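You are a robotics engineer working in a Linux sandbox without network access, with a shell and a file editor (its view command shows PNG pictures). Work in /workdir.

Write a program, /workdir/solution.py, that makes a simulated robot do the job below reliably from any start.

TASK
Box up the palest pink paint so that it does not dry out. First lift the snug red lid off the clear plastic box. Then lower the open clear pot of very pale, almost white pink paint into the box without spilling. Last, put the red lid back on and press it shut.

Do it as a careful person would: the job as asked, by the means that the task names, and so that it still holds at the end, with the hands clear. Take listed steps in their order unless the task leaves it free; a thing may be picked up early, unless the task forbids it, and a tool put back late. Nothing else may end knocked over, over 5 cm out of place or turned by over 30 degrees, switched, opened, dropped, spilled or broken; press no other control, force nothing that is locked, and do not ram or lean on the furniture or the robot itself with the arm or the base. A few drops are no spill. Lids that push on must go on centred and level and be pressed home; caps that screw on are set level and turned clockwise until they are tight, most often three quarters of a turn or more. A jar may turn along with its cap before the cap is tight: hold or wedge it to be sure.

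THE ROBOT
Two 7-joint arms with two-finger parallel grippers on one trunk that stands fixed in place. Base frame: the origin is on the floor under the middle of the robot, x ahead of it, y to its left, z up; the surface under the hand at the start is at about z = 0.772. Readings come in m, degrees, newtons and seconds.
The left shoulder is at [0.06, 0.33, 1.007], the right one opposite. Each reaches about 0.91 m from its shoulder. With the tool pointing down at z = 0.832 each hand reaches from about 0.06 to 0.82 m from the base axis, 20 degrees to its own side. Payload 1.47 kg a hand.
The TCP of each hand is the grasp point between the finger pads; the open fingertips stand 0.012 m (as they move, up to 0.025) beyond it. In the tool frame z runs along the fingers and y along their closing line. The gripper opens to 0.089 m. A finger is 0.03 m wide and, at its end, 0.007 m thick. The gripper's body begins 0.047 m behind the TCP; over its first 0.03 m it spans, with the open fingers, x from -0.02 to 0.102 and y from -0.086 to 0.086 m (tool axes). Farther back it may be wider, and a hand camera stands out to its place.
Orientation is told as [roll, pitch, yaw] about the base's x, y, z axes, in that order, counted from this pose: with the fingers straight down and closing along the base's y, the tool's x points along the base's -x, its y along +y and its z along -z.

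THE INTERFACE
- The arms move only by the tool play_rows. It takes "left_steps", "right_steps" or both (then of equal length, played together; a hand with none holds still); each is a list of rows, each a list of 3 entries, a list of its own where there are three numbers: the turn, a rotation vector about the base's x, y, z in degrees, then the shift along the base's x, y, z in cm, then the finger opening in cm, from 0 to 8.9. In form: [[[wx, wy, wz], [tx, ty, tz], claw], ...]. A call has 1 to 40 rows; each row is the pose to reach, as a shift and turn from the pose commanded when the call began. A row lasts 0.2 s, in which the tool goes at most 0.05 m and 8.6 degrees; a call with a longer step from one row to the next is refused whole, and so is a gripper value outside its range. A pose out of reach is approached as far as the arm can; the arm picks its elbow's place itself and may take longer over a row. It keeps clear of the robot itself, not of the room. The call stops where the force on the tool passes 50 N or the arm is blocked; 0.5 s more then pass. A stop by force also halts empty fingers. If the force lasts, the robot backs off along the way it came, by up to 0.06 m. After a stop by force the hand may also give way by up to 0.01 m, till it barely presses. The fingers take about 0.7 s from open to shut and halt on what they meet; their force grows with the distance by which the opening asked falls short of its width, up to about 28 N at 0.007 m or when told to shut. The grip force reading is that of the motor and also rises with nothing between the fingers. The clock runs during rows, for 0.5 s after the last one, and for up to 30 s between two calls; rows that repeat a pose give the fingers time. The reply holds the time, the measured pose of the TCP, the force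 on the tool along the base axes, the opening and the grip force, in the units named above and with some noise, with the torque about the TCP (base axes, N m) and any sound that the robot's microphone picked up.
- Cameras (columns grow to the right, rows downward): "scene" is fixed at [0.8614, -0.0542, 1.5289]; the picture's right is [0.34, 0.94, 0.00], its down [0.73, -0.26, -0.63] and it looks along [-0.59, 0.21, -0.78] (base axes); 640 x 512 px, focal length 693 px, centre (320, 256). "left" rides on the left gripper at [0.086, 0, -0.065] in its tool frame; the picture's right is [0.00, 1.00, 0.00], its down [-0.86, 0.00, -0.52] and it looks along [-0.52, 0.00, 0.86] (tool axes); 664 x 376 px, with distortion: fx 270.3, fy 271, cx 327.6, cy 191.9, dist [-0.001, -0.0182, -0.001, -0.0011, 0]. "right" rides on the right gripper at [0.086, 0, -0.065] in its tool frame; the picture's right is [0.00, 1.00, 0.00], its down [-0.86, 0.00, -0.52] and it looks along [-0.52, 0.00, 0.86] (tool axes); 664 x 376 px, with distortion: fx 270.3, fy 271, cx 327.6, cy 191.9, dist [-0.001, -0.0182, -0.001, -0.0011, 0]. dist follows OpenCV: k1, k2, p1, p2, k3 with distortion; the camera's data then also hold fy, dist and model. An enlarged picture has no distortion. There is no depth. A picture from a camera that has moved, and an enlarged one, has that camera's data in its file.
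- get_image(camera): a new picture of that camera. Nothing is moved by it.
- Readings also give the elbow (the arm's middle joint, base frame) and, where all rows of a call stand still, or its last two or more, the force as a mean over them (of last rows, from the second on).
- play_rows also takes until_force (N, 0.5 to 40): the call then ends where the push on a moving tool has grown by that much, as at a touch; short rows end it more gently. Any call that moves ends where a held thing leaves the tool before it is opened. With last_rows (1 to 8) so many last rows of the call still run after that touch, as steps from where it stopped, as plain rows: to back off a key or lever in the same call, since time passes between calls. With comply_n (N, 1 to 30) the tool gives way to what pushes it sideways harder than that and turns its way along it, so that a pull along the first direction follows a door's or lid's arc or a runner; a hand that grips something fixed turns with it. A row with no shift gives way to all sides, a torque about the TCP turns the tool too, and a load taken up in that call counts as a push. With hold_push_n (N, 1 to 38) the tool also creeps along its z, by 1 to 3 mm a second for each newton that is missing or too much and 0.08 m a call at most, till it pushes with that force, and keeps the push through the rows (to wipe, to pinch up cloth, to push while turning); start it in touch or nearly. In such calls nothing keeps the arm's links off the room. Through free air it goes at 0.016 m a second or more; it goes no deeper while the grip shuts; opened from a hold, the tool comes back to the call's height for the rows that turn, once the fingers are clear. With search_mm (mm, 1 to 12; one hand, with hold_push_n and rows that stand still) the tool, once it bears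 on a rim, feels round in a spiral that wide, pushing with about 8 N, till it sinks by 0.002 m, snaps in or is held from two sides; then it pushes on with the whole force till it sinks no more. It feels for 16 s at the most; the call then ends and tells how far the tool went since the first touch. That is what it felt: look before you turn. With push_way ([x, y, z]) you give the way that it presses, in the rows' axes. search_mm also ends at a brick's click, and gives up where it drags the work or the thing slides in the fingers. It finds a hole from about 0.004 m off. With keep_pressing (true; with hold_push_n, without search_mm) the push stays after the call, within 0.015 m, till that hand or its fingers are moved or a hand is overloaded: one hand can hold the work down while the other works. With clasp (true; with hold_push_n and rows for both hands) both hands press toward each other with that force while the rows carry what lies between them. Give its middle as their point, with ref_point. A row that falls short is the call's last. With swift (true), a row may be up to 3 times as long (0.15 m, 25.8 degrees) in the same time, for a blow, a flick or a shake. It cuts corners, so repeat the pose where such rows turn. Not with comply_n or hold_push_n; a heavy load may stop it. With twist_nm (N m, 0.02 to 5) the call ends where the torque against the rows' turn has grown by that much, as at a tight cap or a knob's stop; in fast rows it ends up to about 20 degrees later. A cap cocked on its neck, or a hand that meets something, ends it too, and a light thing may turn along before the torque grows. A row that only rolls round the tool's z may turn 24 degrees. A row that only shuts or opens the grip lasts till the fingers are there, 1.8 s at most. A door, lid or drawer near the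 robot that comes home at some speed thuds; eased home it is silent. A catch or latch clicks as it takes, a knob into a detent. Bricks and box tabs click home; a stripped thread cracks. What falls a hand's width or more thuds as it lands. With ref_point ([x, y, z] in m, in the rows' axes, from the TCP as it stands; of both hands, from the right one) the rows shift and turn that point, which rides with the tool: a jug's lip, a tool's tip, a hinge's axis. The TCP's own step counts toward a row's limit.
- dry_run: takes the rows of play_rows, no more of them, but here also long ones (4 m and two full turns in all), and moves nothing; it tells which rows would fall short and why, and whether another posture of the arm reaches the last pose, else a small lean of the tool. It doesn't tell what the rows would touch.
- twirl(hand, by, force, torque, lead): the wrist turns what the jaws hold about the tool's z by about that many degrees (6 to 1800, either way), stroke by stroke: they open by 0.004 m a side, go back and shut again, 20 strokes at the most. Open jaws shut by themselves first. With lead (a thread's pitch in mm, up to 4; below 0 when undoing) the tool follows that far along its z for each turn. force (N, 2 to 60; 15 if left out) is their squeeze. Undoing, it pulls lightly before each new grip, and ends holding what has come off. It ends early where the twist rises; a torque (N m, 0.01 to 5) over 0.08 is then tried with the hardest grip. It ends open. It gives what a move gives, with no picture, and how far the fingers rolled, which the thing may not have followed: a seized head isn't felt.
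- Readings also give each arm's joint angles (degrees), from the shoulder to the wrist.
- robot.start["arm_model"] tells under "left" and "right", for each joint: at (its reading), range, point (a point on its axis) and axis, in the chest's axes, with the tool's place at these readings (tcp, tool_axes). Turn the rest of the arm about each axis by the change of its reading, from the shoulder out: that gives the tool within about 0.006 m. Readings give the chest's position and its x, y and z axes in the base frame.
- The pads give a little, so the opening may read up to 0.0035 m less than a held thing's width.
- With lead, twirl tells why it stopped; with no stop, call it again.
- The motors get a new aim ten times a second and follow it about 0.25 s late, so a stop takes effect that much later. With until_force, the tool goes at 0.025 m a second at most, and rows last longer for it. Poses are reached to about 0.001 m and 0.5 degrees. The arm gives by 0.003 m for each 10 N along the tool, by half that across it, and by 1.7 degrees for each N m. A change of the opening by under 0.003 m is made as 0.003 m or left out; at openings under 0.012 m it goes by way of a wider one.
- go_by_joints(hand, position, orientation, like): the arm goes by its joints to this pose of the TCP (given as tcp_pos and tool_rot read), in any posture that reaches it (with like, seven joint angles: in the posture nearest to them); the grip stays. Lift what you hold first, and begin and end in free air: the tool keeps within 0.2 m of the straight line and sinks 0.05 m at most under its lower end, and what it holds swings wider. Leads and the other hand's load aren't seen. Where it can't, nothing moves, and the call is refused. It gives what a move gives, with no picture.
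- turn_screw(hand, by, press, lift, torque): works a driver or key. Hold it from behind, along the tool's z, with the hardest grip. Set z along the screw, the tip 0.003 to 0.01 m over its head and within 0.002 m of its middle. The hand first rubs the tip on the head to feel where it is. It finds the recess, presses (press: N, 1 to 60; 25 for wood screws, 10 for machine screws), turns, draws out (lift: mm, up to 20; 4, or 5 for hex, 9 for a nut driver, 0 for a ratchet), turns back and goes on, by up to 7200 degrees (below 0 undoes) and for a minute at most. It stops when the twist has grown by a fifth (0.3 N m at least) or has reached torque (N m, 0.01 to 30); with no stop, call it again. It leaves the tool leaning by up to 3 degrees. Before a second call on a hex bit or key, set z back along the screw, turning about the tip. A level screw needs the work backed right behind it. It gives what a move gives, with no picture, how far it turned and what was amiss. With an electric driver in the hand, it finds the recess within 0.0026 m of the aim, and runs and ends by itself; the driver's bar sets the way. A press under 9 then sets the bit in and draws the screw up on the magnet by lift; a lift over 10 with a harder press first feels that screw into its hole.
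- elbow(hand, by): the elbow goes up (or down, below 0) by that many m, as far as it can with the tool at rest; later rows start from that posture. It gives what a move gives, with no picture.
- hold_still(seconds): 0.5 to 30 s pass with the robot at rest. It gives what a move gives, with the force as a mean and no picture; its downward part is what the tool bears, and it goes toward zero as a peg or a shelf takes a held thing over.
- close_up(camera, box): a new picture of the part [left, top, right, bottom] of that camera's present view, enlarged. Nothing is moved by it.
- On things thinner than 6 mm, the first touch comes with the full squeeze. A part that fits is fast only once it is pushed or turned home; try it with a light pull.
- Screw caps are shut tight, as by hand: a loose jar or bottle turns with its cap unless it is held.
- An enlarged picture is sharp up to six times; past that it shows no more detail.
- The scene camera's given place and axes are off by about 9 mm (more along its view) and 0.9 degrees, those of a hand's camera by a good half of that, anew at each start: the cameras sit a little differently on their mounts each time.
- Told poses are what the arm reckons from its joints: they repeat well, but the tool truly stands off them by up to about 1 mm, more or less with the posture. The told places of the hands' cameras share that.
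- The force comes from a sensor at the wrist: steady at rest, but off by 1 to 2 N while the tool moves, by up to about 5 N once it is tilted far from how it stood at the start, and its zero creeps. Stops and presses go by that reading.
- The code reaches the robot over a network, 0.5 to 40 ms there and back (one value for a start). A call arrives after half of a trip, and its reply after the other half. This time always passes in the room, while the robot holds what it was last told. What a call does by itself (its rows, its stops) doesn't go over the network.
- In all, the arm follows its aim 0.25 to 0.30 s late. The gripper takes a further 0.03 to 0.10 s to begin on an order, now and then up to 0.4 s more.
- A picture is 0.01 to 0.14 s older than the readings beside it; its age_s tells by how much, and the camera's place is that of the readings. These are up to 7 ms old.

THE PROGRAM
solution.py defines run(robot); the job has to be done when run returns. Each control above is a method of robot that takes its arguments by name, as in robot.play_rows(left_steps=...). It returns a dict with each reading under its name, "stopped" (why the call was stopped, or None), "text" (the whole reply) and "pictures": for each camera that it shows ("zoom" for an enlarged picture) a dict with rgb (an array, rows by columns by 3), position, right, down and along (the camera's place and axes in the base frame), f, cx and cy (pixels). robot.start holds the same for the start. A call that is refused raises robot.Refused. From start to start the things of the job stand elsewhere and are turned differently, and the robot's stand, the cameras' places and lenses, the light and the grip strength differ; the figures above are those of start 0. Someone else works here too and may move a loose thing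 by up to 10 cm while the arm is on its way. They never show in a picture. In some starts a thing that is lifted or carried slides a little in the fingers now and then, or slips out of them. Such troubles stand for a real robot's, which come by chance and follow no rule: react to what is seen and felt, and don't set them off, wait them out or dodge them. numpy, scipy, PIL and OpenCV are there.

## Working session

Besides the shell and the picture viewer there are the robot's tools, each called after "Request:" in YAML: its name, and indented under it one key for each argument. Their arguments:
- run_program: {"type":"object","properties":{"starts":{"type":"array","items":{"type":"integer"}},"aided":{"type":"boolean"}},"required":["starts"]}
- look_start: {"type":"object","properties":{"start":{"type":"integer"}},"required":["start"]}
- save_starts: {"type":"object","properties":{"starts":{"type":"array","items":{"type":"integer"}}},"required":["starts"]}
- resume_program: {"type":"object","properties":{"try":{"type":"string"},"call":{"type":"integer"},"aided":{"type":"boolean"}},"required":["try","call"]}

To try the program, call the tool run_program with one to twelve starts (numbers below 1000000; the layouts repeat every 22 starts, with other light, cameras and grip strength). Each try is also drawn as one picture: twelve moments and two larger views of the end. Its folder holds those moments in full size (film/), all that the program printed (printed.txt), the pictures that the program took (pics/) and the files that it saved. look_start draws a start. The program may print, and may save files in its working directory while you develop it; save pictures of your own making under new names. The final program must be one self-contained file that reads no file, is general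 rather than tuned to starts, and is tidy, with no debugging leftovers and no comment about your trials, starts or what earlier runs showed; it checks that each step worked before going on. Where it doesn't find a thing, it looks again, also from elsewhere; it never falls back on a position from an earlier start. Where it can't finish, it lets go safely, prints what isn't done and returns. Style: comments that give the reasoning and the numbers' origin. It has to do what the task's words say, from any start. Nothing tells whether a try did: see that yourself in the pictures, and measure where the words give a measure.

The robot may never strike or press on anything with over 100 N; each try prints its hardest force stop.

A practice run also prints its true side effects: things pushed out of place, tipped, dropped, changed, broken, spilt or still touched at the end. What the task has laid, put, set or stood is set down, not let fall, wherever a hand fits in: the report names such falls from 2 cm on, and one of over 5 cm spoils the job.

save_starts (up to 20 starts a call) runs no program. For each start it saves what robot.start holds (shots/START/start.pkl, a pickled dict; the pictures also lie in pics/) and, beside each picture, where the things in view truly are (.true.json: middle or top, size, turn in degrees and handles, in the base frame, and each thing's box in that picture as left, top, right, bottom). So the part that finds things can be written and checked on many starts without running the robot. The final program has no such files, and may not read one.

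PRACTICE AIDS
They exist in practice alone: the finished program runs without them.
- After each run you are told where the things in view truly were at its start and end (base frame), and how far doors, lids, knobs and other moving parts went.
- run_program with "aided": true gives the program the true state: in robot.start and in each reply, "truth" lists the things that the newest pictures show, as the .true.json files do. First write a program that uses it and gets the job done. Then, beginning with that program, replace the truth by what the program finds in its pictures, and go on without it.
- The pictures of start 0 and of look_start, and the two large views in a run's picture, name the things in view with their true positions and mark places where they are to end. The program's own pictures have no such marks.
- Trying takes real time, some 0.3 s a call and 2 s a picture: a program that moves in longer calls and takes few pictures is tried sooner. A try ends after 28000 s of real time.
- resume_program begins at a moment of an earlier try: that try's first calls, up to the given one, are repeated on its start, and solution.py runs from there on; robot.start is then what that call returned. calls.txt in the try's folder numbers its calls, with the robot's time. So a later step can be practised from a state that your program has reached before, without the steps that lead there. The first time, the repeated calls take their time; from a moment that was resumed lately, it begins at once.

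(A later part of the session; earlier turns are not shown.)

```bash
cd /workdir; cat src/c_job.py
```

```text
# ------------------------------------------------------------------------------------- the job

class Unfinished(Exception):
    """A step failed for good."""


# The holder's poses in the box's frame. It comes in 22 degrees above the level, which keeps its body
# off the table, and takes the side walls 27 mm above the table, below the lid's skirt.
HOLD_HIGH = pose(-0.120, 0, 0.0885, pitch=68, yaw=180)
HOLD_NEAR = pose(-0.112, 0, -0.0135, pitch=68, yaw=180)
HOLD = pose(-0.060, 0, -0.0325, pitch=68, yaw=180)

# The lid is wider than the jaws open, so the worker pinches its raised border (12 mm wide, 4 mm high)
# on a long side. Nearly shut fingers end 25.5 mm beyond the TCP; the lid's sunken top is at 4.5 mm.
BORDER_Y = 0.043
FINGERS_ON_LID_Z = 0.030
ASTRIDE = 2.4               # cm: leaves 6 mm on either side of the border
LID_LIFT = 0.024            # the lid's far flap reaches 19 mm below the box's rim
PARK_Y = 0.135              # leaves 4 cm between lid and box, room for a finger

POT_GRIP_Z = TABLE_Z + 0.033    # above the pot's centre of gravity, below its lip
POT_LIFT = 0.075                # the box is 61 mm tall


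class Job:
    def __init__(self, robot):
        self.robot = robot
        self.hands = [Hand(robot, 'left'), Hand(robot, 'right')]
        self.worker, self.holder = self.hands
        self.box = self.lid = self.pot = self.box_at_first = None
        self.holding_box = False
        self.lid_is_shut = True

    # Finding things

    def scene(self):
        return View(self.robot.get_image(camera='scene')['pictures']['scene'], Camera())

    def spot_box(self):
        """Get both arms out of the way and find the red lid roughly, with whichever camera shows it best."""
        for hand in sorted(self.hands, key=lambda hand: -hand.side * hand.aim[1]):
            hand.stand_aside()
        views = [self.scene()]
        for hand in self.hands * 2:
            for view in views:
                found = find_lid(view, ON_BOX)
                if found and found.support[0] > 0.3:
                    self.lid = red_patch(view, LID_ON_BOX_Z)
                    return
            views = [hand.look(), hand.look_at(pose(0.55, hand.side * 0.1, 0.92), yaw=0, pitch=0)]
            hand.stand_aside()
        raise Unfinished('no red lid is to be seen')

    def calibrate(self, hand):
        """See the shut lid from three sides, which tells its place and the camera's mount error apart."""
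        for _ in range(3):
            views, places = [], []
            for yaw, pitch, aside in ((0, 0, 0.05), (90, 0, 0), (180, 20, 0)):
                views.append(hand.look_at(self.lid, hand.side * yaw, pitch, hand.side * aside))
                found = find_lid(views[-1], ON_BOX)
                if found:
                    self.lid = level(found.pose, LID_ON_BOX_Z)
                    places.append(self.lid)
            if places:
                found = fit(LID, views, np.median(places, 0), STANDING, reach=48, camera=hand.camera)
                if found.support.min() > 0.6:
                    self.lid = found.pose
                    return views
            hand.camera.error = pose()      # the views disagree: the box may have been moved meanwhile
        raise Unfinished(f'the {hand.name} camera gives no steady sight of the lid')

    def survey(self):
        """Find lid and pot, and make the hand that is nearer to the pot the worker."""
        self.spot_box()
        views = []
        for hand in self.hands:
            views += self.calibrate(hand)
            hand.stand_aside()
        self.box_at_first = self.lid
        self.pot = find_paint(views, self.lid, 0.5)
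        for hand in self.hands:
            if self.pot is None:
                self.pot = self.search_pot(hand, self.lid + pose(0.05, hand.side * 0.15), 0.4)
                hand.stand_aside()
        if self.pot is None:
            raise Unfinished('no pot of almost white paint is to be seen')
        if self.pot[1] < 0:
            self.holder, self.worker = self.hands

    def search_pot(self, hand, near, within):
        views = [hand.look_at(pose(near[0], near[1], PAINT_Z + 0.03), hand.side * yaw, pitch)
                 for yaw, pitch in ((60, 0), (120, 15))]
        return find_paint(views, near, within)

    def locate_lid(self, hand):
        """Look down on where the lid was last seen, and follow it up if it lies elsewhere."""
        beside = iter((0.12, -0.24, 0.12))
        for _ in range(6):
            aimed = level(self.lid, max(self.lid[2], 0.81))
            found = find_lid(hand.look_at(aimed)) or find_lid(self.scene())
            if found is None:
                self.lid = aimed + pose(y=next(beside, 0))
                continue
            self.lid = found.pose
            self.lid[2] = np.clip(self.lid[2], LID_ON_TABLE_Z - 0.005, LID_ON_BOX_Z + 0.04)
            if found.support[0] > 0.65 and apart(self.lid, aimed) < 0.03 and max(found.doubt[:3]) < 0.001:
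                return
        raise Unfinished('the lid is lost from sight')

    def lid_still_there(self, hand):
        """Refine the lid's pose from a new picture; False if it no longer lies where it did."""
        if self.lid_is_shut:
            found = fit(LID, [hand.look()], level(self.lid, LID_ON_BOX_Z), STANDING)
        else:
            found = fit(LID, [hand.look()], self.lid, LOOSE)
        if found.support[0] < 0.6 or apart(found.pose, self.lid) > 0.006:
            return False
        self.lid = found.pose
        return True

    def measure_box(self):
        """Refine the open box's pose from its rim in the holder's picture."""
        found = fit(RIM, [self.holder.look()], self.box, pose(0.005, 0.005, 0.001, 0.3, 0.3, 3))
        if found.support[0] > 0.7:
            self.box = found.pose

    # Holding the box

    def hold_box(self):
        holder = self.holder
        for _ in range(4):
            self.locate_lid(holder)
            self.lid = level(self.lid, LID_ON_BOX_Z)
            if all(holder.go(compose(self.lid, stop)) and self.lid_still_there(holder)
                   for stop in (HOLD_HIGH, HOLD_NEAR)):
                arrived = holder.go(compose(self.lid, HOLD_NEAR), compose(self.lid, HOLD), step=0.01, until_force=4)
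                # The box is 79 mm wide at that height.
                self.holding_box = True
                if arrived and abs(holder.grip(SHUT) - 0.079) < 0.005 and self.lid_still_there(holder):
                    self.box = self.lid
                    return
                self.release_box()
        raise Unfinished('the box could not be gripped')

    def release_box(self):
        self.holder.grip(OPEN)
        box = compose(self.holder.aim, relative(HOLD, pose()))
        self.holder.go(compose(box, HOLD_NEAR), compose(box, HOLD_HIGH), step=0.02)
        self.holding_box = False

    def tie_cameras(self):
        """Make the holder's camera agree with the worker's on the shut lid.

        Each arm has its own error of about a millimetre, as much as the lid has play on the box.
        From here on all poses are the worker's, and the holder's camera is a fixed one among them.
        """
        worker = self.worker
        views = [worker.look_at(self.lid)]
        # Nearly the pose in which the lid will be brought back, and it shows the whole lid.
        worker.go(compose(self.lid, pose(0, worker.side * BORDER_Y, 0.07, yaw=180)), opening=ASTRIDE)
        views += [worker.look(), self.holder.look()]
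        found = fit(LID, views[1:2], level(self.lid, LID_ON_BOX_Z), STANDING, reach=32)
        tied = fit(LID, views[2:], found.pose, FIXED, reach=32, camera=self.holder.camera)
        if min(found.support[0], tied.support[0]) < 0.5:
            raise Unfinished('the two hand cameras disagree about the lid')
        self.box = self.lid = found.pose
        pot = find_paint(views, self.pot, 0.13)
        self.pot = self.pot if pot is None else pot

    # Moving the lid

    def lid_on_box(self):
        return self.lid[2] > LID_ON_BOX_Z - 0.008

    def has_lid(self):
        return self.worker.opening == SHUT and 0.007 < self.worker.width() < 0.017

    def drop_grip(self):
        """Open the fingers just off the lid's border and draw them up."""
        self.worker.grip(ASTRIDE - 0.2)
        self.worker.shift(0.03, step=0.015)

    def pinch_lid(self):
        """Take the lid by its border from wherever it lies. False if that failed and it must be found anew."""
        worker = self.worker
        if tilt(self.lid) > 14 and not self.lid_on_box():
            self.drag_lid_flat()
            return False
        offset = relative(self.box, self.lid)[1]
        side = worker.side
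        if self.lid_on_box() and abs(offset) > 0.005:
            side = -np.sign(offset)     # the other side overhangs the box and would tip at a touch
        elif not self.lid_on_box() and abs(offset) < PARK_Y - 0.01:
            side = np.sign(offset)      # no room for a finger between lid and box
        # A loose lid hangs best from its middle; a shut one is pulled nearer to the holder, for less leverage.
        grip = pose(-0.03 if self.lid_is_shut else 0.0, side * BORDER_Y, FINGERS_ON_LID_Z, yaw=180)
        hover = compose(self.lid, grip + pose(z=0.05))
        worker.travel(hover, opening=ASTRIDE)
        if not self.lid_still_there(worker):
            return False
        worker.go(compose(self.lid, grip + pose(z=0.009)))
        if worker.touch(compose(self.lid, grip - pose(z=0.008)), 2.2):
            worker.grip(SHUT)
            if self.has_lid():
                return True
        self.drop_grip()
        return False

    def drag_lid_flat(self):
        """A lid that leans on the box is drawn off it by its low border, with the shut fingertips."""
        worker = self.worker
        turned = rotation(self.lid[3:])
        away = turned[:2, 2] / np.linalg.norm(turned[:2, 2])
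        downhill = turned[:2, :2].T @ away
        # 22 mm in from the edge, just inside the border; the shut fingertips are 14 mm thick and touch on their inner edge.
        spot = place(np.r_[downhill / max(abs(downhill) / [0.063, 0.027]), 0.0045], self.lid)
        start = pose(*(spot[:2] + 0.007 * away), spot[2] + 0.0245, yaw=np.degrees(np.arctan2(away[1], away[0])) % 180 + 90)
        worker.travel(start + pose(z=0.012), opening=SHUT)
        if worker.touch(start - pose(z=0.01), 2.2):
            end = worker.aim + pose(*(0.07 * away))
            end[2] = LID_ON_TABLE_Z + FINGERS_ON_LID_Z - 0.002
            worker.go(end, step=0.005, until_force=15)
        worker.shift(0.04)
        self.lid = level(self.lid + pose(*(0.05 * away)), LID_ON_TABLE_Z)

    def pull_lid_off(self):
        """Pull the pinched lid straight up while the holder presses the box on the table with 12 N."""
        worker, holder = self.worker, self.holder
        standing, box_width = holder.aim, holder.width()
        idle = holder.read('ft_force')[2]
        holder.shift(-0.004, step=0.002, rest=1)
        holder.shift(-0.0005 * np.clip(12 - (holder.read('ft_force')[2] - idle), 0, 10), step=0.002, rest=1)
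        worker.shift(LID_LIFT, step=0.003)
        popped = worker.heard('pop')
        holder.go(standing)
        if abs(holder.width() - box_width) > 0.003:
            raise Unfinished('the box slid in the holding hand')
        if popped or (self.has_lid() and worker.read('ft_force')[2] > -4):
            self.lid_is_shut = False

    def parking_place(self):
        """Beside the box, clear of the pot, and else toward where the box stood: the table is free there."""
        def drawback(spot):
            crowding = max(0.0, 0.06 - np.linalg.norm(np.maximum(abs(relative(spot, self.pot)[:2]) - [0.119, 0.083], 0)))
            return 5 * crowding + apart(spot, self.box_at_first) - 0.05 * apart(spot, self.pot)
        # On the table the lid rests on its far flap, which lifts that end by 3.3 degrees.
        return min((compose(level(self.box, LID_ON_TABLE_Z), pose(y=y, pitch=-3.3)) for y in (PARK_Y, -PARK_Y)), key=drawback)

    def take_lid_off(self):
        worker = self.worker
        for _ in range(6):
            if self.pinch_lid():
                grip = relative(self.lid, worker.aim)
                if self.lid_is_shut:
                    self.pull_lid_off()
                else:
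                    worker.shift(self.box[2] + LID_LIFT + FINGERS_ON_LID_Z - worker.aim[2], step=0.02)
                if self.has_lid() and not self.lid_is_shut:
                    self.lid = self.parking_place()
                    down = compose(self.lid, grip)
                    above = np.r_[down[:2], worker.aim[2], down[3:]]
                    if worker.go(above, down + pose(z=0.012), step=0.025):
                        worker.touch(down - pose(z=0.006), 2)
                self.drop_grip()
            self.locate_lid(worker)
            if self.lid[2] < LID_ON_TABLE_Z + 0.008:
                self.lid_is_shut = False
                self.measure_box()
                return
        raise Unfinished('the lid would not come off the box')

    def align_lid(self, grip, height):
        """Bring the held lid level and centred to that height over its seat; it may have slid in the pinch.

        Gives the tool's pose in the lid's frame, or None if the lid is gone.
        """
        worker = self.worker
        target = compose(self.box, pose(z=height))
        for _ in range(4):
            worker.go(compose(target, grip), step=0.01)
            if not self.has_lid():
                return None
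            found = fit(LID, [worker.look(), self.holder.look()], target, LOOSE, reach=32)
            if found.support.max() < 0.5:
                return None
            self.lid = found.pose
            grip = relative(self.lid, worker.aim)
            if tilt(grip) > 20:
                return None
            error = relative(target, self.lid)
            if max(abs(error[:2])) < 0.0005 and abs(error[2]) < 0.0015 and tilt(error) < 1 and abs(error[5]) < 0.4:
                break
        return grip

    def lay_lid_on(self):
        """One go at carrying the pinched lid to the box and laying it into its seat."""
        worker = self.worker
        grip = relative(self.lid, worker.aim)
        above = compose(compose(self.box, pose(z=LID_LIFT + 0.004)), grip)
        worker.go(np.r_[worker.aim[:2], above[2], worker.aim[3:]], above, step=0.025)
        # First all clear, then with the skirt 3 mm over the rim.
        for height in (LID_LIFT + 0.004, 0.013):
            if grip is not None and self.has_lid():
                grip = self.align_lid(grip, height)
        if grip is not None and self.has_lid():
            # Until it is pressed, the lid rests 2 mm above its seat.
            self.lid = compose(self.box, pose(z=0.004))
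            worker.go(compose(self.lid, grip), step=0.003, until_force=3)
        self.drop_grip()

    def lid_lies_in_seat(self):
        found = fit(LID, [self.worker.look(), self.holder.look()], compose(self.box, pose(z=0.002)), LOOSE)
        error = relative(self.box, found.pose)
        if found.support.max() > 0.6 and error[2] < 0.0038 and tilt(error) < 1.8 and max(abs(error[:2])) < 0.003:
            self.lid = found.pose
            return True
        return False

    def press_lid(self):
        """Press on the middle with the shut fingertips, harder and harder, till the lid snaps home."""
        worker = self.worker
        middle = compose(self.box, pose(z=FINGERS_ON_LID_Z, yaw=180))
        worker.go(middle + pose(z=0.025), opening=SHUT, rest=3)
        worker.go(middle + pose(z=0.009))
        idle = worker.read('ft_force')[2]
        snapped = False
        if worker.touch(middle - pose(z=0.006), 2.5):
            # Arm, box and lid give by 0.65 mm a newton; the robot itself stops at 50 N.
            for _ in range(12):
                room = 46 - (worker.read('ft_force')[2] - idle)
                if snapped or room < 2:
                    break
                worker.shift(-0.0005 * min(room, 10), step=0.002, rest=1)
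                snapped = worker.heard('snap')
        worker.go(middle + pose(z=0.04), step=0.01)
        found = fit(LID, [worker.look(), self.holder.look()], self.box, LOOSE)
        self.lid = found.pose
        self.lid_is_shut = snapped or (found.support.max() > 0.6 and relative(self.box, self.lid)[2] < 0.0008)

    def put_lid_on(self):
        self.measure_box()
        for _ in range(7):
            self.locate_lid(self.worker)
            if self.pinch_lid():
                self.lay_lid_on()
                if self.lid_lies_in_seat():
                    self.press_lid()
                    if self.lid_is_shut:
                        return
        raise Unfinished('the lid would not snap shut')

    # Moving the pot

    def grip_pot(self):
        """Grip the pot from above, with the fingers passing along the box. False if it must be found anew."""
        worker = self.worker
        beside = relative(self.box, self.pot)
        yaw = self.box[5] + (worker.side * 90 if abs(beside[1]) > 0.09 and beside[0] < 0.13 else 180)

        def over_pot(z):
            return pose(self.pot[0], self.pot[1], z, pitch=pitch, yaw=yaw)

        # A tool that leans back toward the robot reaches farther.
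        for pitch in (0, 15, 28):
            if worker.reaches(over_pot(CLEAR_Z + 0.01), over_pot(POT_GRIP_Z)):
                break
        # The second look is with the fingertips 3 cm over the pot, as late as can be.
        for z, move in ((CLEAR_Z + 0.01, worker.travel), (POT_GRIP_Z + 0.065, worker.go)):
            move(over_pot(z), opening=OPEN)
            seen = find_paint([worker.look()], self.pot, 0.006)
            if seen is None:
                return False
            self.pot = seen
        if worker.go(over_pot(POT_GRIP_Z + 0.04), over_pot(POT_GRIP_Z), step=0.01, until_force=4):
            worker.grip(SHUT)
            if self.has_pot():
                return True
        worker.grip(OPEN)
        return False

    def has_pot(self):
        return self.worker.opening == SHUT and 0.055 < self.worker.width() < 0.072     # it tapers from 68 mm

    def lower_pot_in(self):
        """Carry the gripped pot upright and slowly over the rim and set it on the box's floor."""
        worker = self.worker
        # The fingers go along the box, where they have room, and 12 mm away from the holder.
        spot = compose(self.box, pose(0.012))
        above = pose(spot[0], spot[1], POT_GRIP_Z + POT_LIFT, pitch=worker.aim[4], yaw=spot[5] + worker.side * 90)
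        if worker.go(worker.aim + pose(z=POT_LIFT), above, step=0.012, turn=4.5):
            worker.touch(above - pose(z=POT_LIFT + 0.008), 3, step=0.005)
        worker.grip(8.2 if self.has_pot() else worker.opening)
        worker.shift(0.06, step=0.02)

    def put_pot_in(self):
        for _ in range(6):
            if self.grip_pot():
                self.lower_pot_in()
            self.worker.travel(np.r_[self.worker.aim[:2], 0.96, self.worker.aim[3:]], opening=OPEN)
            if find_paint([self.worker.look(), self.holder.look()], self.box, 0.04, PAINT_Z + 0.004) is not None:
                return
            self.pot = self.search_pot(self.worker, self.pot, 0.25)
            if self.pot is None:
                raise Unfinished('the pot is not to be seen standing upright')
        raise Unfinished('the pot could not be put into the box')

    # The end

    def let_go(self):
        """Set down what the worker may still hold, and take both hands away."""
        worker = self.worker
        if self.has_lid() or self.has_pot():
            worker.touch(np.r_[worker.aim[:2], POT_GRIP_Z - 0.005, worker.aim[3:]], 2.5, step=0.004)
            worker.grip(min(OPEN, 100 * worker.width() + 1.2))
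        worker.stand_aside()
        if self.holding_box:
            self.release_box()


def run(robot):
    job = Job(robot)
    steps = [('find the box and the pot', job.survey), ('hold the box', job.hold_box),
             ('find the lid with the other hand', job.tie_cameras), ('lift the lid off', job.take_lid_off),
             ('lower the pot into the box', job.put_pot_in), ('put the lid on and press it shut', job.put_lid_on)]
    try:
        while steps:
            steps[0][1]()
            steps.pop(0)
        print('Done: the pot is in the box and the lid is shut.')
    except (Unfinished, robot.Refused) as reason:
        print(f'Stopped: {reason}. Not done: {"; ".join(name for name, _ in steps)}.')
    job.let_go()
```

```bash
cd /workdir; ls runs; cat runs/021_start0/trace.txt | cut -c1-190
```

```text
003_start4
004_start4
005_start4
006_start4
007_start4
008_start4
009_start4
010_start4
011_start4
012_start4
013_start4
014_start4
015_start0
015_start1
015_start20
016_start4
017_start0
017_start1
017_start20
018_start1
018_start12
018_start13
018_start14
018_start15
018_start16
018_start2
018_start3
018_start5
018_start6
018_start7
018_start9
019_start3
020_start3
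021_start0
021_start1
021_start12
021_start15
021_start16
021_start2
021_start20
021_start5
021_start6
021_start7
        TRUE odd [0.48, 0.05, 0.802] yaw 0.0 tilt 0
        TRUE pot [0.59, 0.218, 0.799] yaw 125.0 tilt 0
        TRUE lid [0.48, 0.05, 0.831] yaw 0.0 tilt 0
  1   2.2 spot_box l [500.1 359.8 1050.6 -0.2 0.2 90.0] F [-0.2, -0.1, -0.1] w 0.0889    [4.0, -7.7, -7.4, 111.6, -0.8, 75.9, -93.2]
  2   4.2 spot_box r [499.6 -360.9 1049.6 -0.2 0.0 -89.9] F [-0.2, 0.3, 0.2] w 0.0889    [2.6, -7.4, -6.1, 111.4, -0.8, 76.2, -93.4]
      find_lid spot_box 0 ('[483.4 67.3 835.1 1.0 -1.6 -0.6]', 0.99, '[0.9 0.3 1.7 1.1 0.8 0.2]')
  4   7.5 calibrate l [464.9 116.9 1000.9 0.6 -0.1 -0.1] F [0.0, 0.2, -0.2] w 0.0889    
      find_lid calibrate 1 ('[473.9 51.3 839.0 0.0 0.5 0.2]', 1.0, '[0.2 0.2 0.5 0.7 0.4 0.2]')
  6  10.6 calibrate l [473.6 31.0 1000.9 0.3 -0.2 90.1] F [0.1, -0.1, 0.1] w 0.0889    
      find_lid calibrate 2 ('[479.1 44.7 839.4 -0.8 -0.5 0.1]', 1.0, '[0.3 0.1 0.3 0.5 0.5 0.3]')
  8  13.8 calibrate l [439.9 44.6 997.1 0.2 20.0 -179.7] F [-0.2, 0.0, 0.1] w 0.0889    
      find_lid calibrate 3 ('[483.6 50.1 841.7 0.4 -0.3 0.3]', 1.0, '[0.3 0.2 0.3 1.2 0.7 0.1]')
      fit calibrate 3 LID [480.0 50.8 832.7 -0.0 -0.0 0.3] vs guess [0.9 0.7 1.2 -0.0 -0.0 0.1] [1. 1. 1.] cam [0.1 -0.6 8.9 -0.6 -0.2 -0.1]
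 10  14.8 survey l [439.8 45.1 999.5 0.2 20.0 -179.9] F [-0.2, -0.2, 0.2] w 0.0889    
 11  18.3 survey l [499.6 360.4 1050.6 0.0 0.1 89.9] F [-0.2, 0.0, -0.1] w 0.0889    [6.1, -7.7, -9.5, 111.5, -1.1, 76.1, -93.1]
 12  21.2 calibrate r [460.7 1.5 1002.8 0.0 0.2 -0.4] F [0.2, 0.3, -0.4] w 0.0889    
      find_lid calibrate 4 ('[476.6 51.3 832.2 0.8 -0.2 0.2]', 1.0, '[0.3 0.1 0.5 0.7 0.4 0.2]')
 14  24.3 calibrate r [477.1 72.2 1001.7 0.2 -0.1 -90.1] F [0.6, 0.1, 0.1] w 0.0889    
      find_lid calibrate 5 ('[481.2 55.1 831.8 -0.1 -0.8 0.2]', 1.0, '[0.3 0.1 0.4 0.6 0.5 0.3]')
 16  27.5 calibrate r [442.6 55.6 998.4 0.2 20.2 179.7] F [0.4, 0.3, 0.1] w 0.0889    
      find_lid calibrate 6 ('[485.3 50.2 833.8 -0.3 0.9 0.0]', 1.0, '[0.3 0.2 0.3 1.2 0.8 0.1]')
      fit calibrate 6 LID [480.9 50.7 831.8 0.0 -0.0 0.4] vs guess [-0.4 -0.6 0.3 0.0 -0.0 0.2] [1. 1. 1.] cam [1.1 4.2 2.6 0.1 -0.3 -0.4]
 18  28.5 survey r [442.0 55.9 1000.9 0.2 20.2 179.9] F [0.3, 0.3, 0.2] w 0.0889    
 19  32.4 survey r [499.6 -359.8 1050.1 -0.2 -0.1 -90.1] F [0.3, 0.5, 0.2] w 0.0889    [3.2, -7.4, -6.6, 111.2, -1.0, 76.3, -93.0]
      paint survey 6 None
 20  34.7 search_pot l [521.0 182.9 1017.5 -0.1 -0.2 60.1] F [-0.2, 0.1, -0.1] w 0.0889    
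 22  37.1 search_pot l [519.1 222.2 1017.4 0.2 15.1 120.1] F [-0.1, -0.1, 0.1] w 0.0889    
      paint search_pot 8 [591.0 220.0 818.0 0.0 0.0 0.0]
 24  38.8 survey l [499.7 360.9 1049.7 -0.3 0.2 90.0] F [-0.3, 0.1, 0.0] w 0.0889    [6.4, -7.8, -9.8, 111.8, -1.1, 75.7, -93.1]
 25  42.0 locate_lid r [457.2 50.5 1001.4 0.4 15.2 -179.9] F [0.3, 0.3, 0.2] w 0.0889    
      find_lid locate_lid 9 ('[480.9 50.9 832.2 -0.5 0.4 0.4]', 1.0, '[0.3 0.2 0.4 1.2 0.6 0.1]')
 27  44.3 hold_box r [360.4 49.9 919.8 0.2 68.2 -179.3] F [1.0, 0.3, -0.4] w 0.0889    
      fit lid_still_there 10 LID [481.8 50.4 831.3 -0.0 0.1 -0.1] vs guess [0.9 -0.5 -0.2 -0.0 0.1 -0.5] [0.99] 
 29  45.7 hold_box r [370.1 50.3 816.9 0.5 68.2 -179.8] F [1.5, 0.6, -0.3] w 0.0889    
      fit lid_still_there 11 LID [482.1 51.2 831.8 -0.0 0.2 -0.1] vs guess [0.4 0.8 0.3 -0.0 0.2 -0.0] [0.94] 
 31  48.7 hold_box r [423.0 51.0 799.2 0.5 68.1 -179.9] F [1.3, 0.7, -0.3] w 0.0889    
 32  50.4 hold_box r [422.9 50.9 799.3 0.6 68.1 -179.8] F [1.1, 0.5, -0.1] w 0.0788    
      fit lid_still_there 12 LID [482.3 52.1 832.4 -0.0 0.3 -0.3] vs guess [0.1 0.9 0.9 -0.0 0.3 -0.2] [0.86] 
 34  53.6 tie_cameras l [457.4 50.7 1002.1 0.1 14.9 -179.9] F [-0.3, -0.2, 0.2] w 0.0889    
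 36  54.9 tie_cameras l [483.7 94.3 902.8 0.5 -0.6 179.8] F [0.1, -0.1, -0.2] w 0.0234    
      fit tie_cameras 15 LID [481.5 50.5 831.5 0.0 0.1 -0.2] vs guess [-0.8 -1.6 -0.0 0.0 0.1 0.1] [0.89] 
      fit tie_cameras 15 LID [481.5 50.5 831.5 0.0 0.1 -0.2] vs guess [0.0 0.0 0.0 0.0 0.0 0.0] [0.91] cam [3.3 6.0 3.1 0.5 -0.6 -0.3]
      paint tie_cameras 15 [589.3 219.0 818.0 0.0 0.0 0.0]
 39  56.5 pinch_lid l [452.1 93.0 912.3 0.4 -0.5 179.8] F [-0.2, -0.2, 0.0] w 0.0234    
      fit lid_still_there 16 LID [480.7 50.5 831.2 0.0 0.0 -0.1] vs guess [-0.8 0.0 -0.3 0.0 0.0 0.1] [0.95] 
 41  57.5 pinch_lid l [451.1 92.4 870.3 0.4 -0.6 179.8] F [-0.2, 0.1, 0.1] w 0.0234    
 42  59.4 pinch_lid l [451.5 92.3 861.0 0.4 -0.5 179.8] F [-0.1, 0.0, 0.6] w 0.0234 STOP stopped in row 7 (left hand): the force on th   
 43  60.8 pinch_lid l [452.0 93.1 861.2 0.4 -0.5 179.8] F [0.3, 2.4, 0.7] w 0.0119    
 44  62.1 pull_lid_off r [423.0 50.2 799.4 0.5 68.3 -179.9] F [-0.9, -3.8, 7.9] w 0.0788    
 45  63.3 pull_lid_off r [423.0 50.3 799.4 0.5 68.6 -180.0] F [-1.9, -5.3, 12.4] w 0.0788    
 46  65.6 pull_lid_off l [451.1 92.4 885.4 0.3 -0.3 179.8] F [-0.3, 0.1, -0.2] w 0.0119   HEARD pop 
        TRUE lid [0.48, 0.049, 0.856] yaw 0.0 tilt 0
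 47  66.5 pull_lid_off r [422.4 50.7 799.3 0.4 68.2 -179.9] F [1.0, 0.7, -0.2] w 0.0788    
 48  68.9 take_lid_off l [449.8 -42.4 824.9 0.3 3.3 179.9] F [-0.4, -0.1, 0.0] w 0.0119    
        TRUE lid [0.481, -0.086, 0.797] yaw 0.0 tilt 4
 49  71.0 take_lid_off l [449.7 -42.2 813.7 0.3 3.2 179.9] F [-0.4, -0.1, 0.7] w 0.0119 STOP stopped in row 8 (left hand): the force on th   
        TRUE lid [0.48, -0.086, 0.786] yaw 0.0 tilt 4
 50  72.2 drop_grip l [449.7 -42.2 813.7 0.3 3.2 179.9] F [-0.2, 0.1, 0.1] w 0.022    
 51  73.4 drop_grip l [449.4 -42.2 843.5 0.3 3.2 179.9] F [-0.2, 0.0, -0.2] w 0.022    
 52  75.5 locate_lid l [456.6 -84.3 978.9 -0.1 15.0 179.8] F [-0.3, 0.1, 0.3] w 0.022    
      find_lid locate_lid 17 ('[480.3 -84.9 787.8 1.4 -4.0 0.4]', 1.0, '[0.2 0.1 0.4 1.2 0.5 0.2]')
      fit measure_box 18 RIM [481.4 50.3 831.6 -0.1 0.1 -0.2] vs guess [-0.1 -0.2 0.1 -0.2 -0.0 0.1] [0.94] 
 56  79.7 grip_pot l [589.8 219.2 930.5 -0.1 -0.1 89.7] F [-0.2, -0.1, -0.1] w 0.0889    
      paint grip_pot 19 [590.0 219.0 818.0 0.0 0.0 0.0]
 58  80.9 grip_pot l [590.6 218.6 870.5 -0.1 -0.1 89.7] F [0.1, 0.2, 0.2] w 0.0889    
      paint grip_pot 20 [591.0 219.0 818.0 0.0 0.0 0.0]
 60  84.2 grip_pot l [591.4 219.0 804.9 0.0 -0.2 89.7] F [-0.3, 0.0, 0.3] w 0.0889    
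 61  85.5 grip_pot l [591.4 218.9 805.1 0.0 -0.1 89.7] F [0.2, -0.1, 0.2] w 0.0651    
 62  88.5 lower_pot_in l [562.3 169.7 880.0 0.1 -0.2 89.7] F [-0.2, 0.2, -1.4] w 0.0648    
        TRUE pot [0.562, 0.169, 0.874] yaw 125.0 tilt 0
 63  91.4 lower_pot_in l [493.2 49.8 880.6 0.0 -0.2 89.6] F [-0.2, 0.2, -1.3] w 0.0648    
        TRUE pot [0.493, 0.049, 0.874] yaw 125.0 tilt 0
 64  95.2 lower_pot_in l [493.8 50.5 809.2 0.1 -0.2 89.6] F [-0.2, 0.0, -1.3] w 0.0648 STOP stopped in row 16 (left hand): the force on t   
        TRUE pot [0.494, 0.05, 0.803] yaw 125.0 tilt 0
 65  96.6 lower_pot_in l [493.9 50.4 809.2 0.1 -0.2 89.6] F [-0.3, 0.0, 0.1] w 0.0823    
 66  97.7 lower_pot_in l [493.8 50.0 868.7 0.0 -0.1 89.6] F [-0.3, 0.2, 0.2] w 0.0823    
 67  98.9 put_pot_in l [493.8 49.8 959.5 0.0 -0.1 89.7] F [-0.4, 0.2, -0.5] w 0.0889    
      paint put_pot_in 22 [493.8 50.0 822.0 0.0 0.0 0.0]
      fit measure_box 23 RIM [481.4 50.3 831.5 -0.2 0.1 -0.2] vs guess [-0.0 0.0 -0.1 -0.0 -0.0 0.0] [0.98] 
 71 102.4 locate_lid l [455.8 -85.2 978.8 0.1 15.1 -179.6] F [-0.5, 0.2, 0.3] w 0.0889    
      find_lid locate_lid 24 ('[480.5 -85.0 788.0 1.7 -4.0 0.4]', 1.0, '[0.2 0.1 0.4 1.2 0.5 0.2]')
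 73 104.0 pinch_lid l [474.2 -45.0 868.8 -1.8 4.3 -179.7] F [-0.4, 0.0, 0.5] w 0.0241    
      fit lid_still_there 25 LID [481.5 -85.5 786.3 0.9 -3.3 0.1] vs guess [0.8 -0.6 -1.8 -0.8 0.7 -0.3] [0.92] 
 75 105.0 pinch_lid l [479.0 -44.2 825.8 -1.0 3.4 -179.5] F [0.0, -0.1, 0.2] w 0.0241    
 76 107.0 pinch_lid l [479.6 -43.3 815.3 -1.0 3.4 -179.6] F [-0.6, 0.0, 1.0] w 0.0241 STOP stopped in row 7 (left hand): the force on th   
 77 108.1 pinch_lid l [479.6 -43.3 815.5 -1.0 3.4 -179.6] F [-0.3, 0.1, 1.0] w 0.0119    
 78 110.5 lay_lid_on l [481.6 93.4 887.9 -0.1 0.0 180.0] F [0.0, -0.1, -0.2] w 0.0119    
        TRUE lid [0.48, 0.05, 0.859] yaw 0.0 tilt 1
 79 111.2 align_lid l [481.6 92.9 887.7 -0.1 0.0 180.0] F [-0.1, -0.1, -0.2] w 0.0119    
      fit align_lid 27 LID [481.5 48.5 858.9 -0.1 0.0 0.2] vs guess [0.0 -1.8 -0.7 0.1 -0.1 0.3] [0.52 0.65] 
 82 112.2 align_lid l [481.9 94.7 888.7 0.1 -0.1 179.7] F [-0.2, -0.1, -0.4] w 0.0119    
      fit align_lid 29 LID [482.0 50.5 860.1 -0.3 0.1 -0.0] vs guess [0.5 0.1 0.6 -0.1 -0.0 0.1] [0.67 0.61] 
 85 113.0 align_lid l [481.0 94.9 887.3 0.1 -0.1 179.7] F [-0.2, 0.0, -0.1] w 0.0119    
      fit align_lid 31 LID [480.9 50.7 858.9 -0.2 0.1 -0.1] vs guess [-0.6 0.3 -0.7 -0.1 -0.0 0.1] [0.66 0.66] 
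 88 113.9 align_lid l [482.1 94.6 888.7 0.1 -0.1 179.7] F [-0.5, -0.1, -0.2] w 0.0119    
      fit align_lid 33 LID [482.3 50.2 859.9 -0.2 0.1 -0.0] vs guess [0.8 -0.1 0.4 -0.0 -0.0 0.1] [0.73 0.62] 
 91 114.9 align_lid l [481.5 94.8 873.1 0.1 -0.1 179.2] F [-0.1, -0.2, -0.2] w 0.0119    
        TRUE lid [0.48, 0.052, 0.844] yaw -1.0 tilt 1
      fit align_lid 35 LID [481.2 50.9 844.0 -0.3 0.2 -0.9] vs guess [-0.3 0.6 -0.5 -0.1 0.1 -0.7] [0.44 0.69] 
 94 115.8 align_lid l [480.5 93.9 873.7 0.0 -0.2 180.0] F [-0.1, 0.0, 0.0] w 0.0119    
      fit align_lid 37 LID [480.7 50.2 844.7 -0.6 0.2 -0.1] vs guess [-0.8 -0.1 0.2 -0.4 0.1 0.1] [0.54 0.67] 
 97 116.6 align_lid l [481.8 93.5 873.9 -0.5 0.0 180.0] F [-0.1, 0.0, -0.1] w 0.0119    
      fit align_lid 39 LID [482.1 49.6 844.5 0.5 -0.1 -0.0] vs guess [0.6 -0.8 -0.0 0.7 -0.2 0.1] [0.45 0.67] 
100 117.5 align_lid l [481.5 94.4 873.6 0.1 -0.2 179.9] F [-0.2, -0.1, -0.1] w 0.0119    
      fit align_lid 41 LID [481.5 50.5 844.7 -0.5 0.2 -0.3] vs guess [0.0 0.2 0.1 -0.3 0.1 -0.2] [0.38 0.68] 
103 118.7 lay_lid_on l [481.3 94.6 864.9 0.2 -0.1 180.0] F [0.7, -0.7, 0.2] w 0.0119    
        TRUE lid [0.48, 0.051, 0.836] yaw 0.0 tilt 2
104 119.9 drop_grip l [481.2 94.7 864.6 -0.2 0.0 180.0] F [-0.3, 0.0, 0.0] w 0.022    
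        TRUE lid [0.48, 0.05, 0.833] yaw 0.0 tilt 0
105 121.0 drop_grip l [480.5 94.6 894.8 -0.2 0.1 180.0] F [-0.2, 0.0, 0.0] w 0.022    
      fit lid_lies_in_seat 43 LID [481.6 49.8 832.7 0.3 0.2 -0.3] vs guess [0.2 -0.5 -0.8 0.4 0.1 -0.1] [0.86 0.87] 
108 122.7 press_lid l [481.5 49.9 886.5 0.2 -0.1 180.0] F [-0.2, 0.2, -0.1] w 0.0    
109 123.4 press_lid l [482.1 50.6 870.2 0.2 -0.1 180.0] F [-0.3, 0.1, 0.1] w 0.0    
110 125.4 press_lid l [482.0 49.9 861.3 0.2 -0.1 180.0] F [-0.6, 0.0, 1.0] w 0.0 STOP stopped in row 7 (left hand): the force on th   
111 126.8 press_lid l [482.0 49.8 861.0 0.3 0.1 180.0] F [-1.5, 1.6, 8.5] w 0.0    
112 128.1 press_lid l [482.2 49.6 860.8 0.3 0.1 180.0] F [-5.7, 4.4, 17.9] w 0.0    
113 129.5 press_lid l [482.6 49.7 859.8 0.2 0.2 179.9] F [-8.2, 6.1, 23.8] w 0.0   HEARD snap 
114 131.2 press_lid l [480.4 50.7 901.5 0.2 -0.2 179.5] F [-0.1, 0.0, -0.1] w 0.0    
      fit press_lid 45 LID [481.7 50.1 831.6 -0.3 0.2 -0.1] vs guess [0.3 -0.2 0.1 -0.1 0.1 0.1] [0.63 0.9 ] 
117 132.5 let_go l [481.4 51.0 1000.4 0.2 -0.2 179.5] F [-0.1, 0.0, -0.1] w 0.0    
118 135.7 let_go l [500.4 360.0 1049.8 -0.2 -0.2 89.8] F [-0.2, 0.0, 0.1] w 0.0    [2.7, -7.7, -6.1, 111.6, -1.0, 75.8, -93.2]
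119 136.8 release_box r [422.5 50.6 799.2 0.3 68.2 179.9] F [1.8, 0.8, -0.4] w 0.0889    
120 139.2 release_box r [362.5 50.7 920.4 0.4 68.1 -180.0] F [1.9, 0.6, -0.6] w 0.0889    
```

```bash
cd /workdir; for s in 0 1 2 5 12 15 16; do echo "== $s"; grep -E "HEARD|SHORT|REFUSED|drag" runs/021_start$s/trace.txt | cut -c1-170; grep -c pinch_lid runs/021_start$s/trace.txt; grep -E "fit (align|lid_lies|press)" runs/021_start$s/trace.txt | cut -c1-170; done
```

```text
== 0
 46  65.6 pull_lid_off l [451.1 92.4 885.4 0.3 -0.3 179.8] F [-0.3, 0.1, -0.2] w 0.0119   HEARD pop 
113 129.5 press_lid l [482.6 49.7 859.8 0.2 0.2 179.9] F [-8.2, 6.1, 23.8] w 0.0   HEARD snap 
8
      fit align_lid 27 LID [481.5 48.5 858.9 -0.1 0.0 0.2] vs guess [0.0 -1.8 -0.7 0.1 -0.1 0.3] [0.52 0.65] 
      fit align_lid 29 LID [482.0 50.5 860.1 -0.3 0.1 -0.0] vs guess [0.5 0.1 0.6 -0.1 -0.0 0.1] [0.67 0.61] 
      fit align_lid 31 LID [480.9 50.7 858.9 -0.2 0.1 -0.1] vs guess [-0.6 0.3 -0.7 -0.1 -0.0 0.1] [0.66 0.66] 
      fit align_lid 33 LID [482.3 50.2 859.9 -0.2 0.1 -0.0] vs guess [0.8 -0.1 0.4 -0.0 -0.0 0.1] [0.73 0.62] 
      fit align_lid 35 LID [481.2 50.9 844.0 -0.3 0.2 -0.9] vs guess [-0.3 0.6 -0.5 -0.1 0.1 -0.7] [0.44 0.69] 
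      fit align_lid 37 LID [480.7 50.2 844.7 -0.6 0.2 -0.1] vs guess [-0.8 -0.1 0.2 -0.4 0.1 0.1] [0.54 0.67] 
      fit align_lid 39 LID [482.1 49.6 844.5 0.5 -0.1 -0.0] vs guess [0.6 -0.8 -0.0 0.7 -0.2 0.1] [0.45 0.67] 
      fit align_lid 41 LID [481.5 50.5 844.7 -0.5 0.2 -0.3] vs guess [0.0 0.2 0.1 -0.3 0.1 -0.2] [0.38 0.68] 
      fit lid_lies_in_seat 43 LID [481.6 49.8 832.7 0.3 0.2 -0.3] vs guess [0.2 -0.5 -0.8 0.4 0.1 -0.1] [0.86 0.87] 
      fit press_lid 45 LID [481.7 50.1 831.6 -0.3 0.2 -0.1] vs guess [0.3 -0.2 0.1 -0.1 0.1 0.1] [0.63 0.9 ] 
== 1
 41  61.5 pull_lid_off r [500.2 -91.0 885.0 0.1 0.2 179.9] F [-0.1, -0.1, -0.7] w 0.0119   HEARD pop 
105 124.5 press_lid r [533.6 -46.5 859.9 0.1 0.1 -180.0] F [-10.6, -6.3, 29.8] w 0.0   HEARD snap 
8
      fit align_lid 25 LID [532.5 -45.4 859.2 -0.2 0.2 -0.5] vs guess [0.8 2.5 0.2 0.1 0.1 -0.4] [0.76 0.78] 
      fit align_lid 27 LID [531.1 -48.2 858.8 -0.3 0.2 -0.0] vs guess [-0.5 -0.3 -0.2 -0.0 0.1 0.1] [0.72 0.75] 
      fit align_lid 29 LID [531.4 -48.0 858.8 -0.3 0.2 0.0] vs guess [-0.3 -0.0 -0.2 -0.0 0.0 0.2] [0.72 0.75] 
      fit align_lid 31 LID [532.4 -47.9 844.3 0.2 0.0 -0.2] vs guess [0.8 0.1 0.4 0.4 -0.1 -0.0] [0.79 0.5 ] 
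      fit align_lid 33 LID [532.3 -47.8 844.3 -0.2 -0.0 -0.2] vs guess [0.7 0.2 0.4 -0.0 -0.2 -0.0] [0.55 0.69] 
      fit align_lid 35 LID [530.9 -47.9 843.0 -0.9 0.1 -0.2] vs guess [-0.7 0.2 -1.0 -0.6 -0.0 -0.0] [0.45 0.71] 
      fit align_lid 37 LID [531.5 -48.6 844.4 0.3 0.3 -0.2] vs guess [-0.1 -0.6 0.4 0.5 0.2 -0.0] [0.78 0.69] 
      fit lid_lies_in_seat 39 LID [532.0 -48.0 832.2 0.0 0.3 -0.3] vs guess [0.4 0.1 -0.8 0.3 0.1 -0.2] [0.86 0.87] 
      fit press_lid 41 LID [531.8 -48.5 831.0 0.3 0.2 -0.3] vs guess [0.2 -0.4 0.1 0.5 0.0 -0.1] [0.84 0.85] 
== 2
 41  60.0 pull_lid_off r [503.3 -93.5 884.9 -0.1 -0.2 -179.6] F [0.0, -0.3, -0.2] w 0.012   HEARD pop 
114 142.8 press_lid r [534.1 -50.7 859.6 -0.2 0.1 -179.7] F [-8.1, -5.2, 21.9] w 0.0   HEARD snap 
16
      fit lid_lies_in_seat 25 LID [530.1 -54.2 846.1 -5.0 3.7 3.5] vs guess [-2.7 -2.5 13.2 -4.9 3.7 3.0] [0.01 0.04] 
      fit lid_lies_in_seat 29 LID [538.4 -49.9 842.6 3.0 6.5 -7.1] vs guess [5.6 1.9 9.6 3.1 6.5 -7.5] [0.05 0.04] 
      fit align_lid 33 LID [532.9 -51.6 858.7 -0.3 -0.4 0.1] vs guess [0.1 0.1 -0.2 -0.2 -0.4 -0.3] [0.51 0.78] 
      fit align_lid 35 LID [532.7 -51.9 843.5 -0.0 0.6 0.8] vs guess [-0.1 -0.2 -0.4 0.1 0.5 0.4] [0.37 0.8 ] 
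      fit lid_lies_in_seat 37 LID [532.8 -51.8 832.3 -0.3 0.1 0.6] vs guess [0.1 -0.1 -0.6 -0.2 0.1 0.1] [0.71 0.92] 
      fit press_lid 39 LID [533.0 -51.8 831.1 -0.3 0.1 0.5] vs guess [0.2 -0.0 0.2 -0.1 0.1 0.1] [0.65 0.92] 
== 5
 41  60.3 pull_lid_off r [500.4 -42.9 884.8 0.1 -0.1 179.9] F [0.2, 0.3, -0.1] w 0.0119   HEARD pop 
 95 121.2 press_lid r [531.4 0.8 859.4 0.0 -0.2 -179.8] F [-4.2, -3.7, 14.2] w 0.0   HEARD snap 
8
      fit align_lid 25 LID [531.2 -1.1 860.9 -0.3 0.4 0.1] vs guess [0.9 -1.2 0.5 -0.2 0.3 0.1] [0.79 0.75] 
      fit align_lid 27 LID [530.6 -0.1 859.8 -0.1 -0.2 0.0] vs guess [0.3 -0.1 -0.5 0.0 -0.3 0.0] [0.83 0.73] 
      fit align_lid 29 LID [529.6 -0.5 845.0 0.3 0.6 0.2] vs guess [-0.6 -0.4 -0.4 0.5 0.5 0.2] [0.84 0.78] 
      fit align_lid 31 LID [530.0 0.3 845.9 -0.4 -0.1 0.1] vs guess [-0.3 0.3 0.5 -0.3 -0.2 0.1] [0.84 0.78] 
      fit lid_lies_in_seat 33 LID [530.4 -0.2 833.7 0.0 0.1 -0.2] vs guess [0.1 -0.1 -0.7 0.2 0.0 -0.2] [0.88 1.  ] 
      fit press_lid 35 LID [530.2 -0.3 832.5 0.3 0.2 -0.1] vs guess [-0.0 -0.2 0.1 0.5 0.1 -0.1] [0.56 1.  ] 
== 12
 41  58.1 pull_lid_off l [551.7 42.3 885.8 0.2 0.1 -179.6] F [-0.2, 0.0, -0.2] w 0.012   HEARD pop 
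103 121.2 press_lid l [583.2 -1.6 860.1 0.3 0.3 -179.5] F [-9.1, 5.5, 25.8] w 0.0   HEARD snap 
8
      fit align_lid 25 LID [582.2 -1.2 860.6 -0.2 0.1 0.7] vs guess [0.1 -0.7 0.3 0.0 -0.0 0.1] [0.83 0.67] 
      fit align_lid 27 LID [583.0 -0.4 860.5 -0.0 -0.0 0.7] vs guess [1.0 0.1 0.2 0.2 -0.1 0.1] [0.83 0.69] 
      fit align_lid 29 LID [581.5 -0.5 860.4 -0.0 0.0 0.7] vs guess [-0.6 0.0 0.1 0.2 -0.0 0.1] [0.83 0.68] 
      fit align_lid 31 LID [583.2 -0.5 859.3 -0.1 -0.0 0.6] vs guess [1.1 0.0 -0.9 0.1 -0.1 0.1] [0.83 0.68] 
      fit align_lid 33 LID [580.9 -0.0 846.0 -1.2 0.3 0.2] vs guess [-1.1 0.6 0.7 -0.9 0.2 -0.4] [0.8  0.77] 
      fit align_lid 35 LID [581.9 -0.7 844.7 -0.3 -0.0 0.6] vs guess [-0.2 -0.1 -0.6 -0.1 -0.1 -0.0] [0.79 0.75] 
      fit lid_lies_in_seat 37 LID [581.6 -0.6 833.5 0.1 0.0 0.4] vs guess [-0.5 0.0 -0.7 0.3 -0.0 -0.2] [0.93 0.99] 
      fit press_lid 39 LID [581.8 -0.8 832.4 -0.1 0.0 0.4] vs guess [-0.2 -0.1 0.1 0.1 -0.0 -0.2] [0.88 0.99] 
== 15
 41  60.2 pull_lid_off l [451.1 43.2 884.5 0.0 -0.1 179.4] F [0.1, -0.3, 0.3] w 0.012   HEARD pop 
 96 119.0 press_lid l [481.8 -0.8 859.1 0.6 0.1 179.6] F [-10.5, 8.8, 31.4] w 0.0   HEARD snap 
8
      fit align_lid 25 LID [480.5 -2.0 860.8 -0.1 -0.1 -0.6] vs guess [-0.2 -2.4 1.2 -0.0 -0.1 -0.2] [0.77 0.72] 
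      fit align_lid 27 LID [481.2 0.2 859.5 -0.3 -0.1 -0.1] vs guess [0.5 -0.2 -0.1 -0.1 -0.1 0.3] [0.79 0.59] 
      fit align_lid 29 LID [480.9 0.1 844.4 0.1 0.2 -0.9] vs guess [0.2 -0.2 -0.2 0.3 0.2 -0.4] [0.58 0.69] 
      fit align_lid 31 LID [480.5 0.7 844.0 -0.0 -0.3 -0.3] vs guess [-0.2 0.3 -0.6 0.1 -0.3 0.1] [0.63 0.7 ] 
      fit lid_lies_in_seat 33 LID [481.2 0.2 832.8 0.5 0.2 -0.4] vs guess [0.5 -0.2 -0.8 0.7 0.2 -0.0] [0.89 0.96] 
      fit press_lid 35 LID [480.8 0.6 831.7 0.1 0.1 -0.5] vs guess [0.1 0.3 0.1 0.2 0.1 -0.0] [0.88 0.91] 
== 16
 41  60.4 pull_lid_off l [500.2 -9.4 884.4 0.3 -0.3 180.0] F [0.2, -0.1, -0.4] w 0.0119   HEARD pop 
103 123.8 press_lid l [531.7 -52.4 859.4 0.5 0.1 -180.0] F [-8.6, 7.8, 27.0] w 0.0   HEARD snap 
8
      fit align_lid 25 LID [530.7 -52.7 859.0 0.5 0.1 0.4] vs guess [-0.1 -1.2 -0.2 0.6 -0.1 0.2] [0.8  0.75] 
      fit align_lid 27 LID [531.7 -51.2 860.0 -0.3 -0.2 0.5] vs guess [1.0 0.3 0.8 -0.2 -0.3 0.2] [0.79 0.72] 
      fit align_lid 29 LID [529.8 -51.7 858.8 0.1 0.4 -0.1] vs guess [-0.9 -0.2 -0.4 0.3 0.3 -0.3] [0.79 0.72] 
      fit align_lid 31 LID [531.4 -51.1 858.8 -0.5 0.2 0.4] vs guess [0.6 0.4 -0.4 -0.4 0.1 0.2] [0.79 0.8 ] 
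      fit align_lid 33 LID [530.7 -51.7 844.3 0.2 -0.4 -0.2] vs guess [-0.0 -0.2 0.1 0.3 -0.5 -0.4] [0.51 0.77] 
      fit align_lid 35 LID [530.9 -51.6 844.5 -0.1 0.1 0.3] vs guess [0.1 -0.1 0.3 0.0 -0.0 0.1] [0.55 0.73] 
      fit lid_lies_in_seat 37 LID [530.6 -52.0 832.5 0.6 0.1 -0.0] vs guess [-0.1 -0.4 -0.7 0.8 -0.1 -0.2] [0.74 0.88] 
      fit press_lid 39 LID [531.0 -51.8 831.3 0.3 0.2 0.0] vs guess [0.2 -0.3 0.1 0.5 0.1 -0.2] [0.87 0.79] 
```

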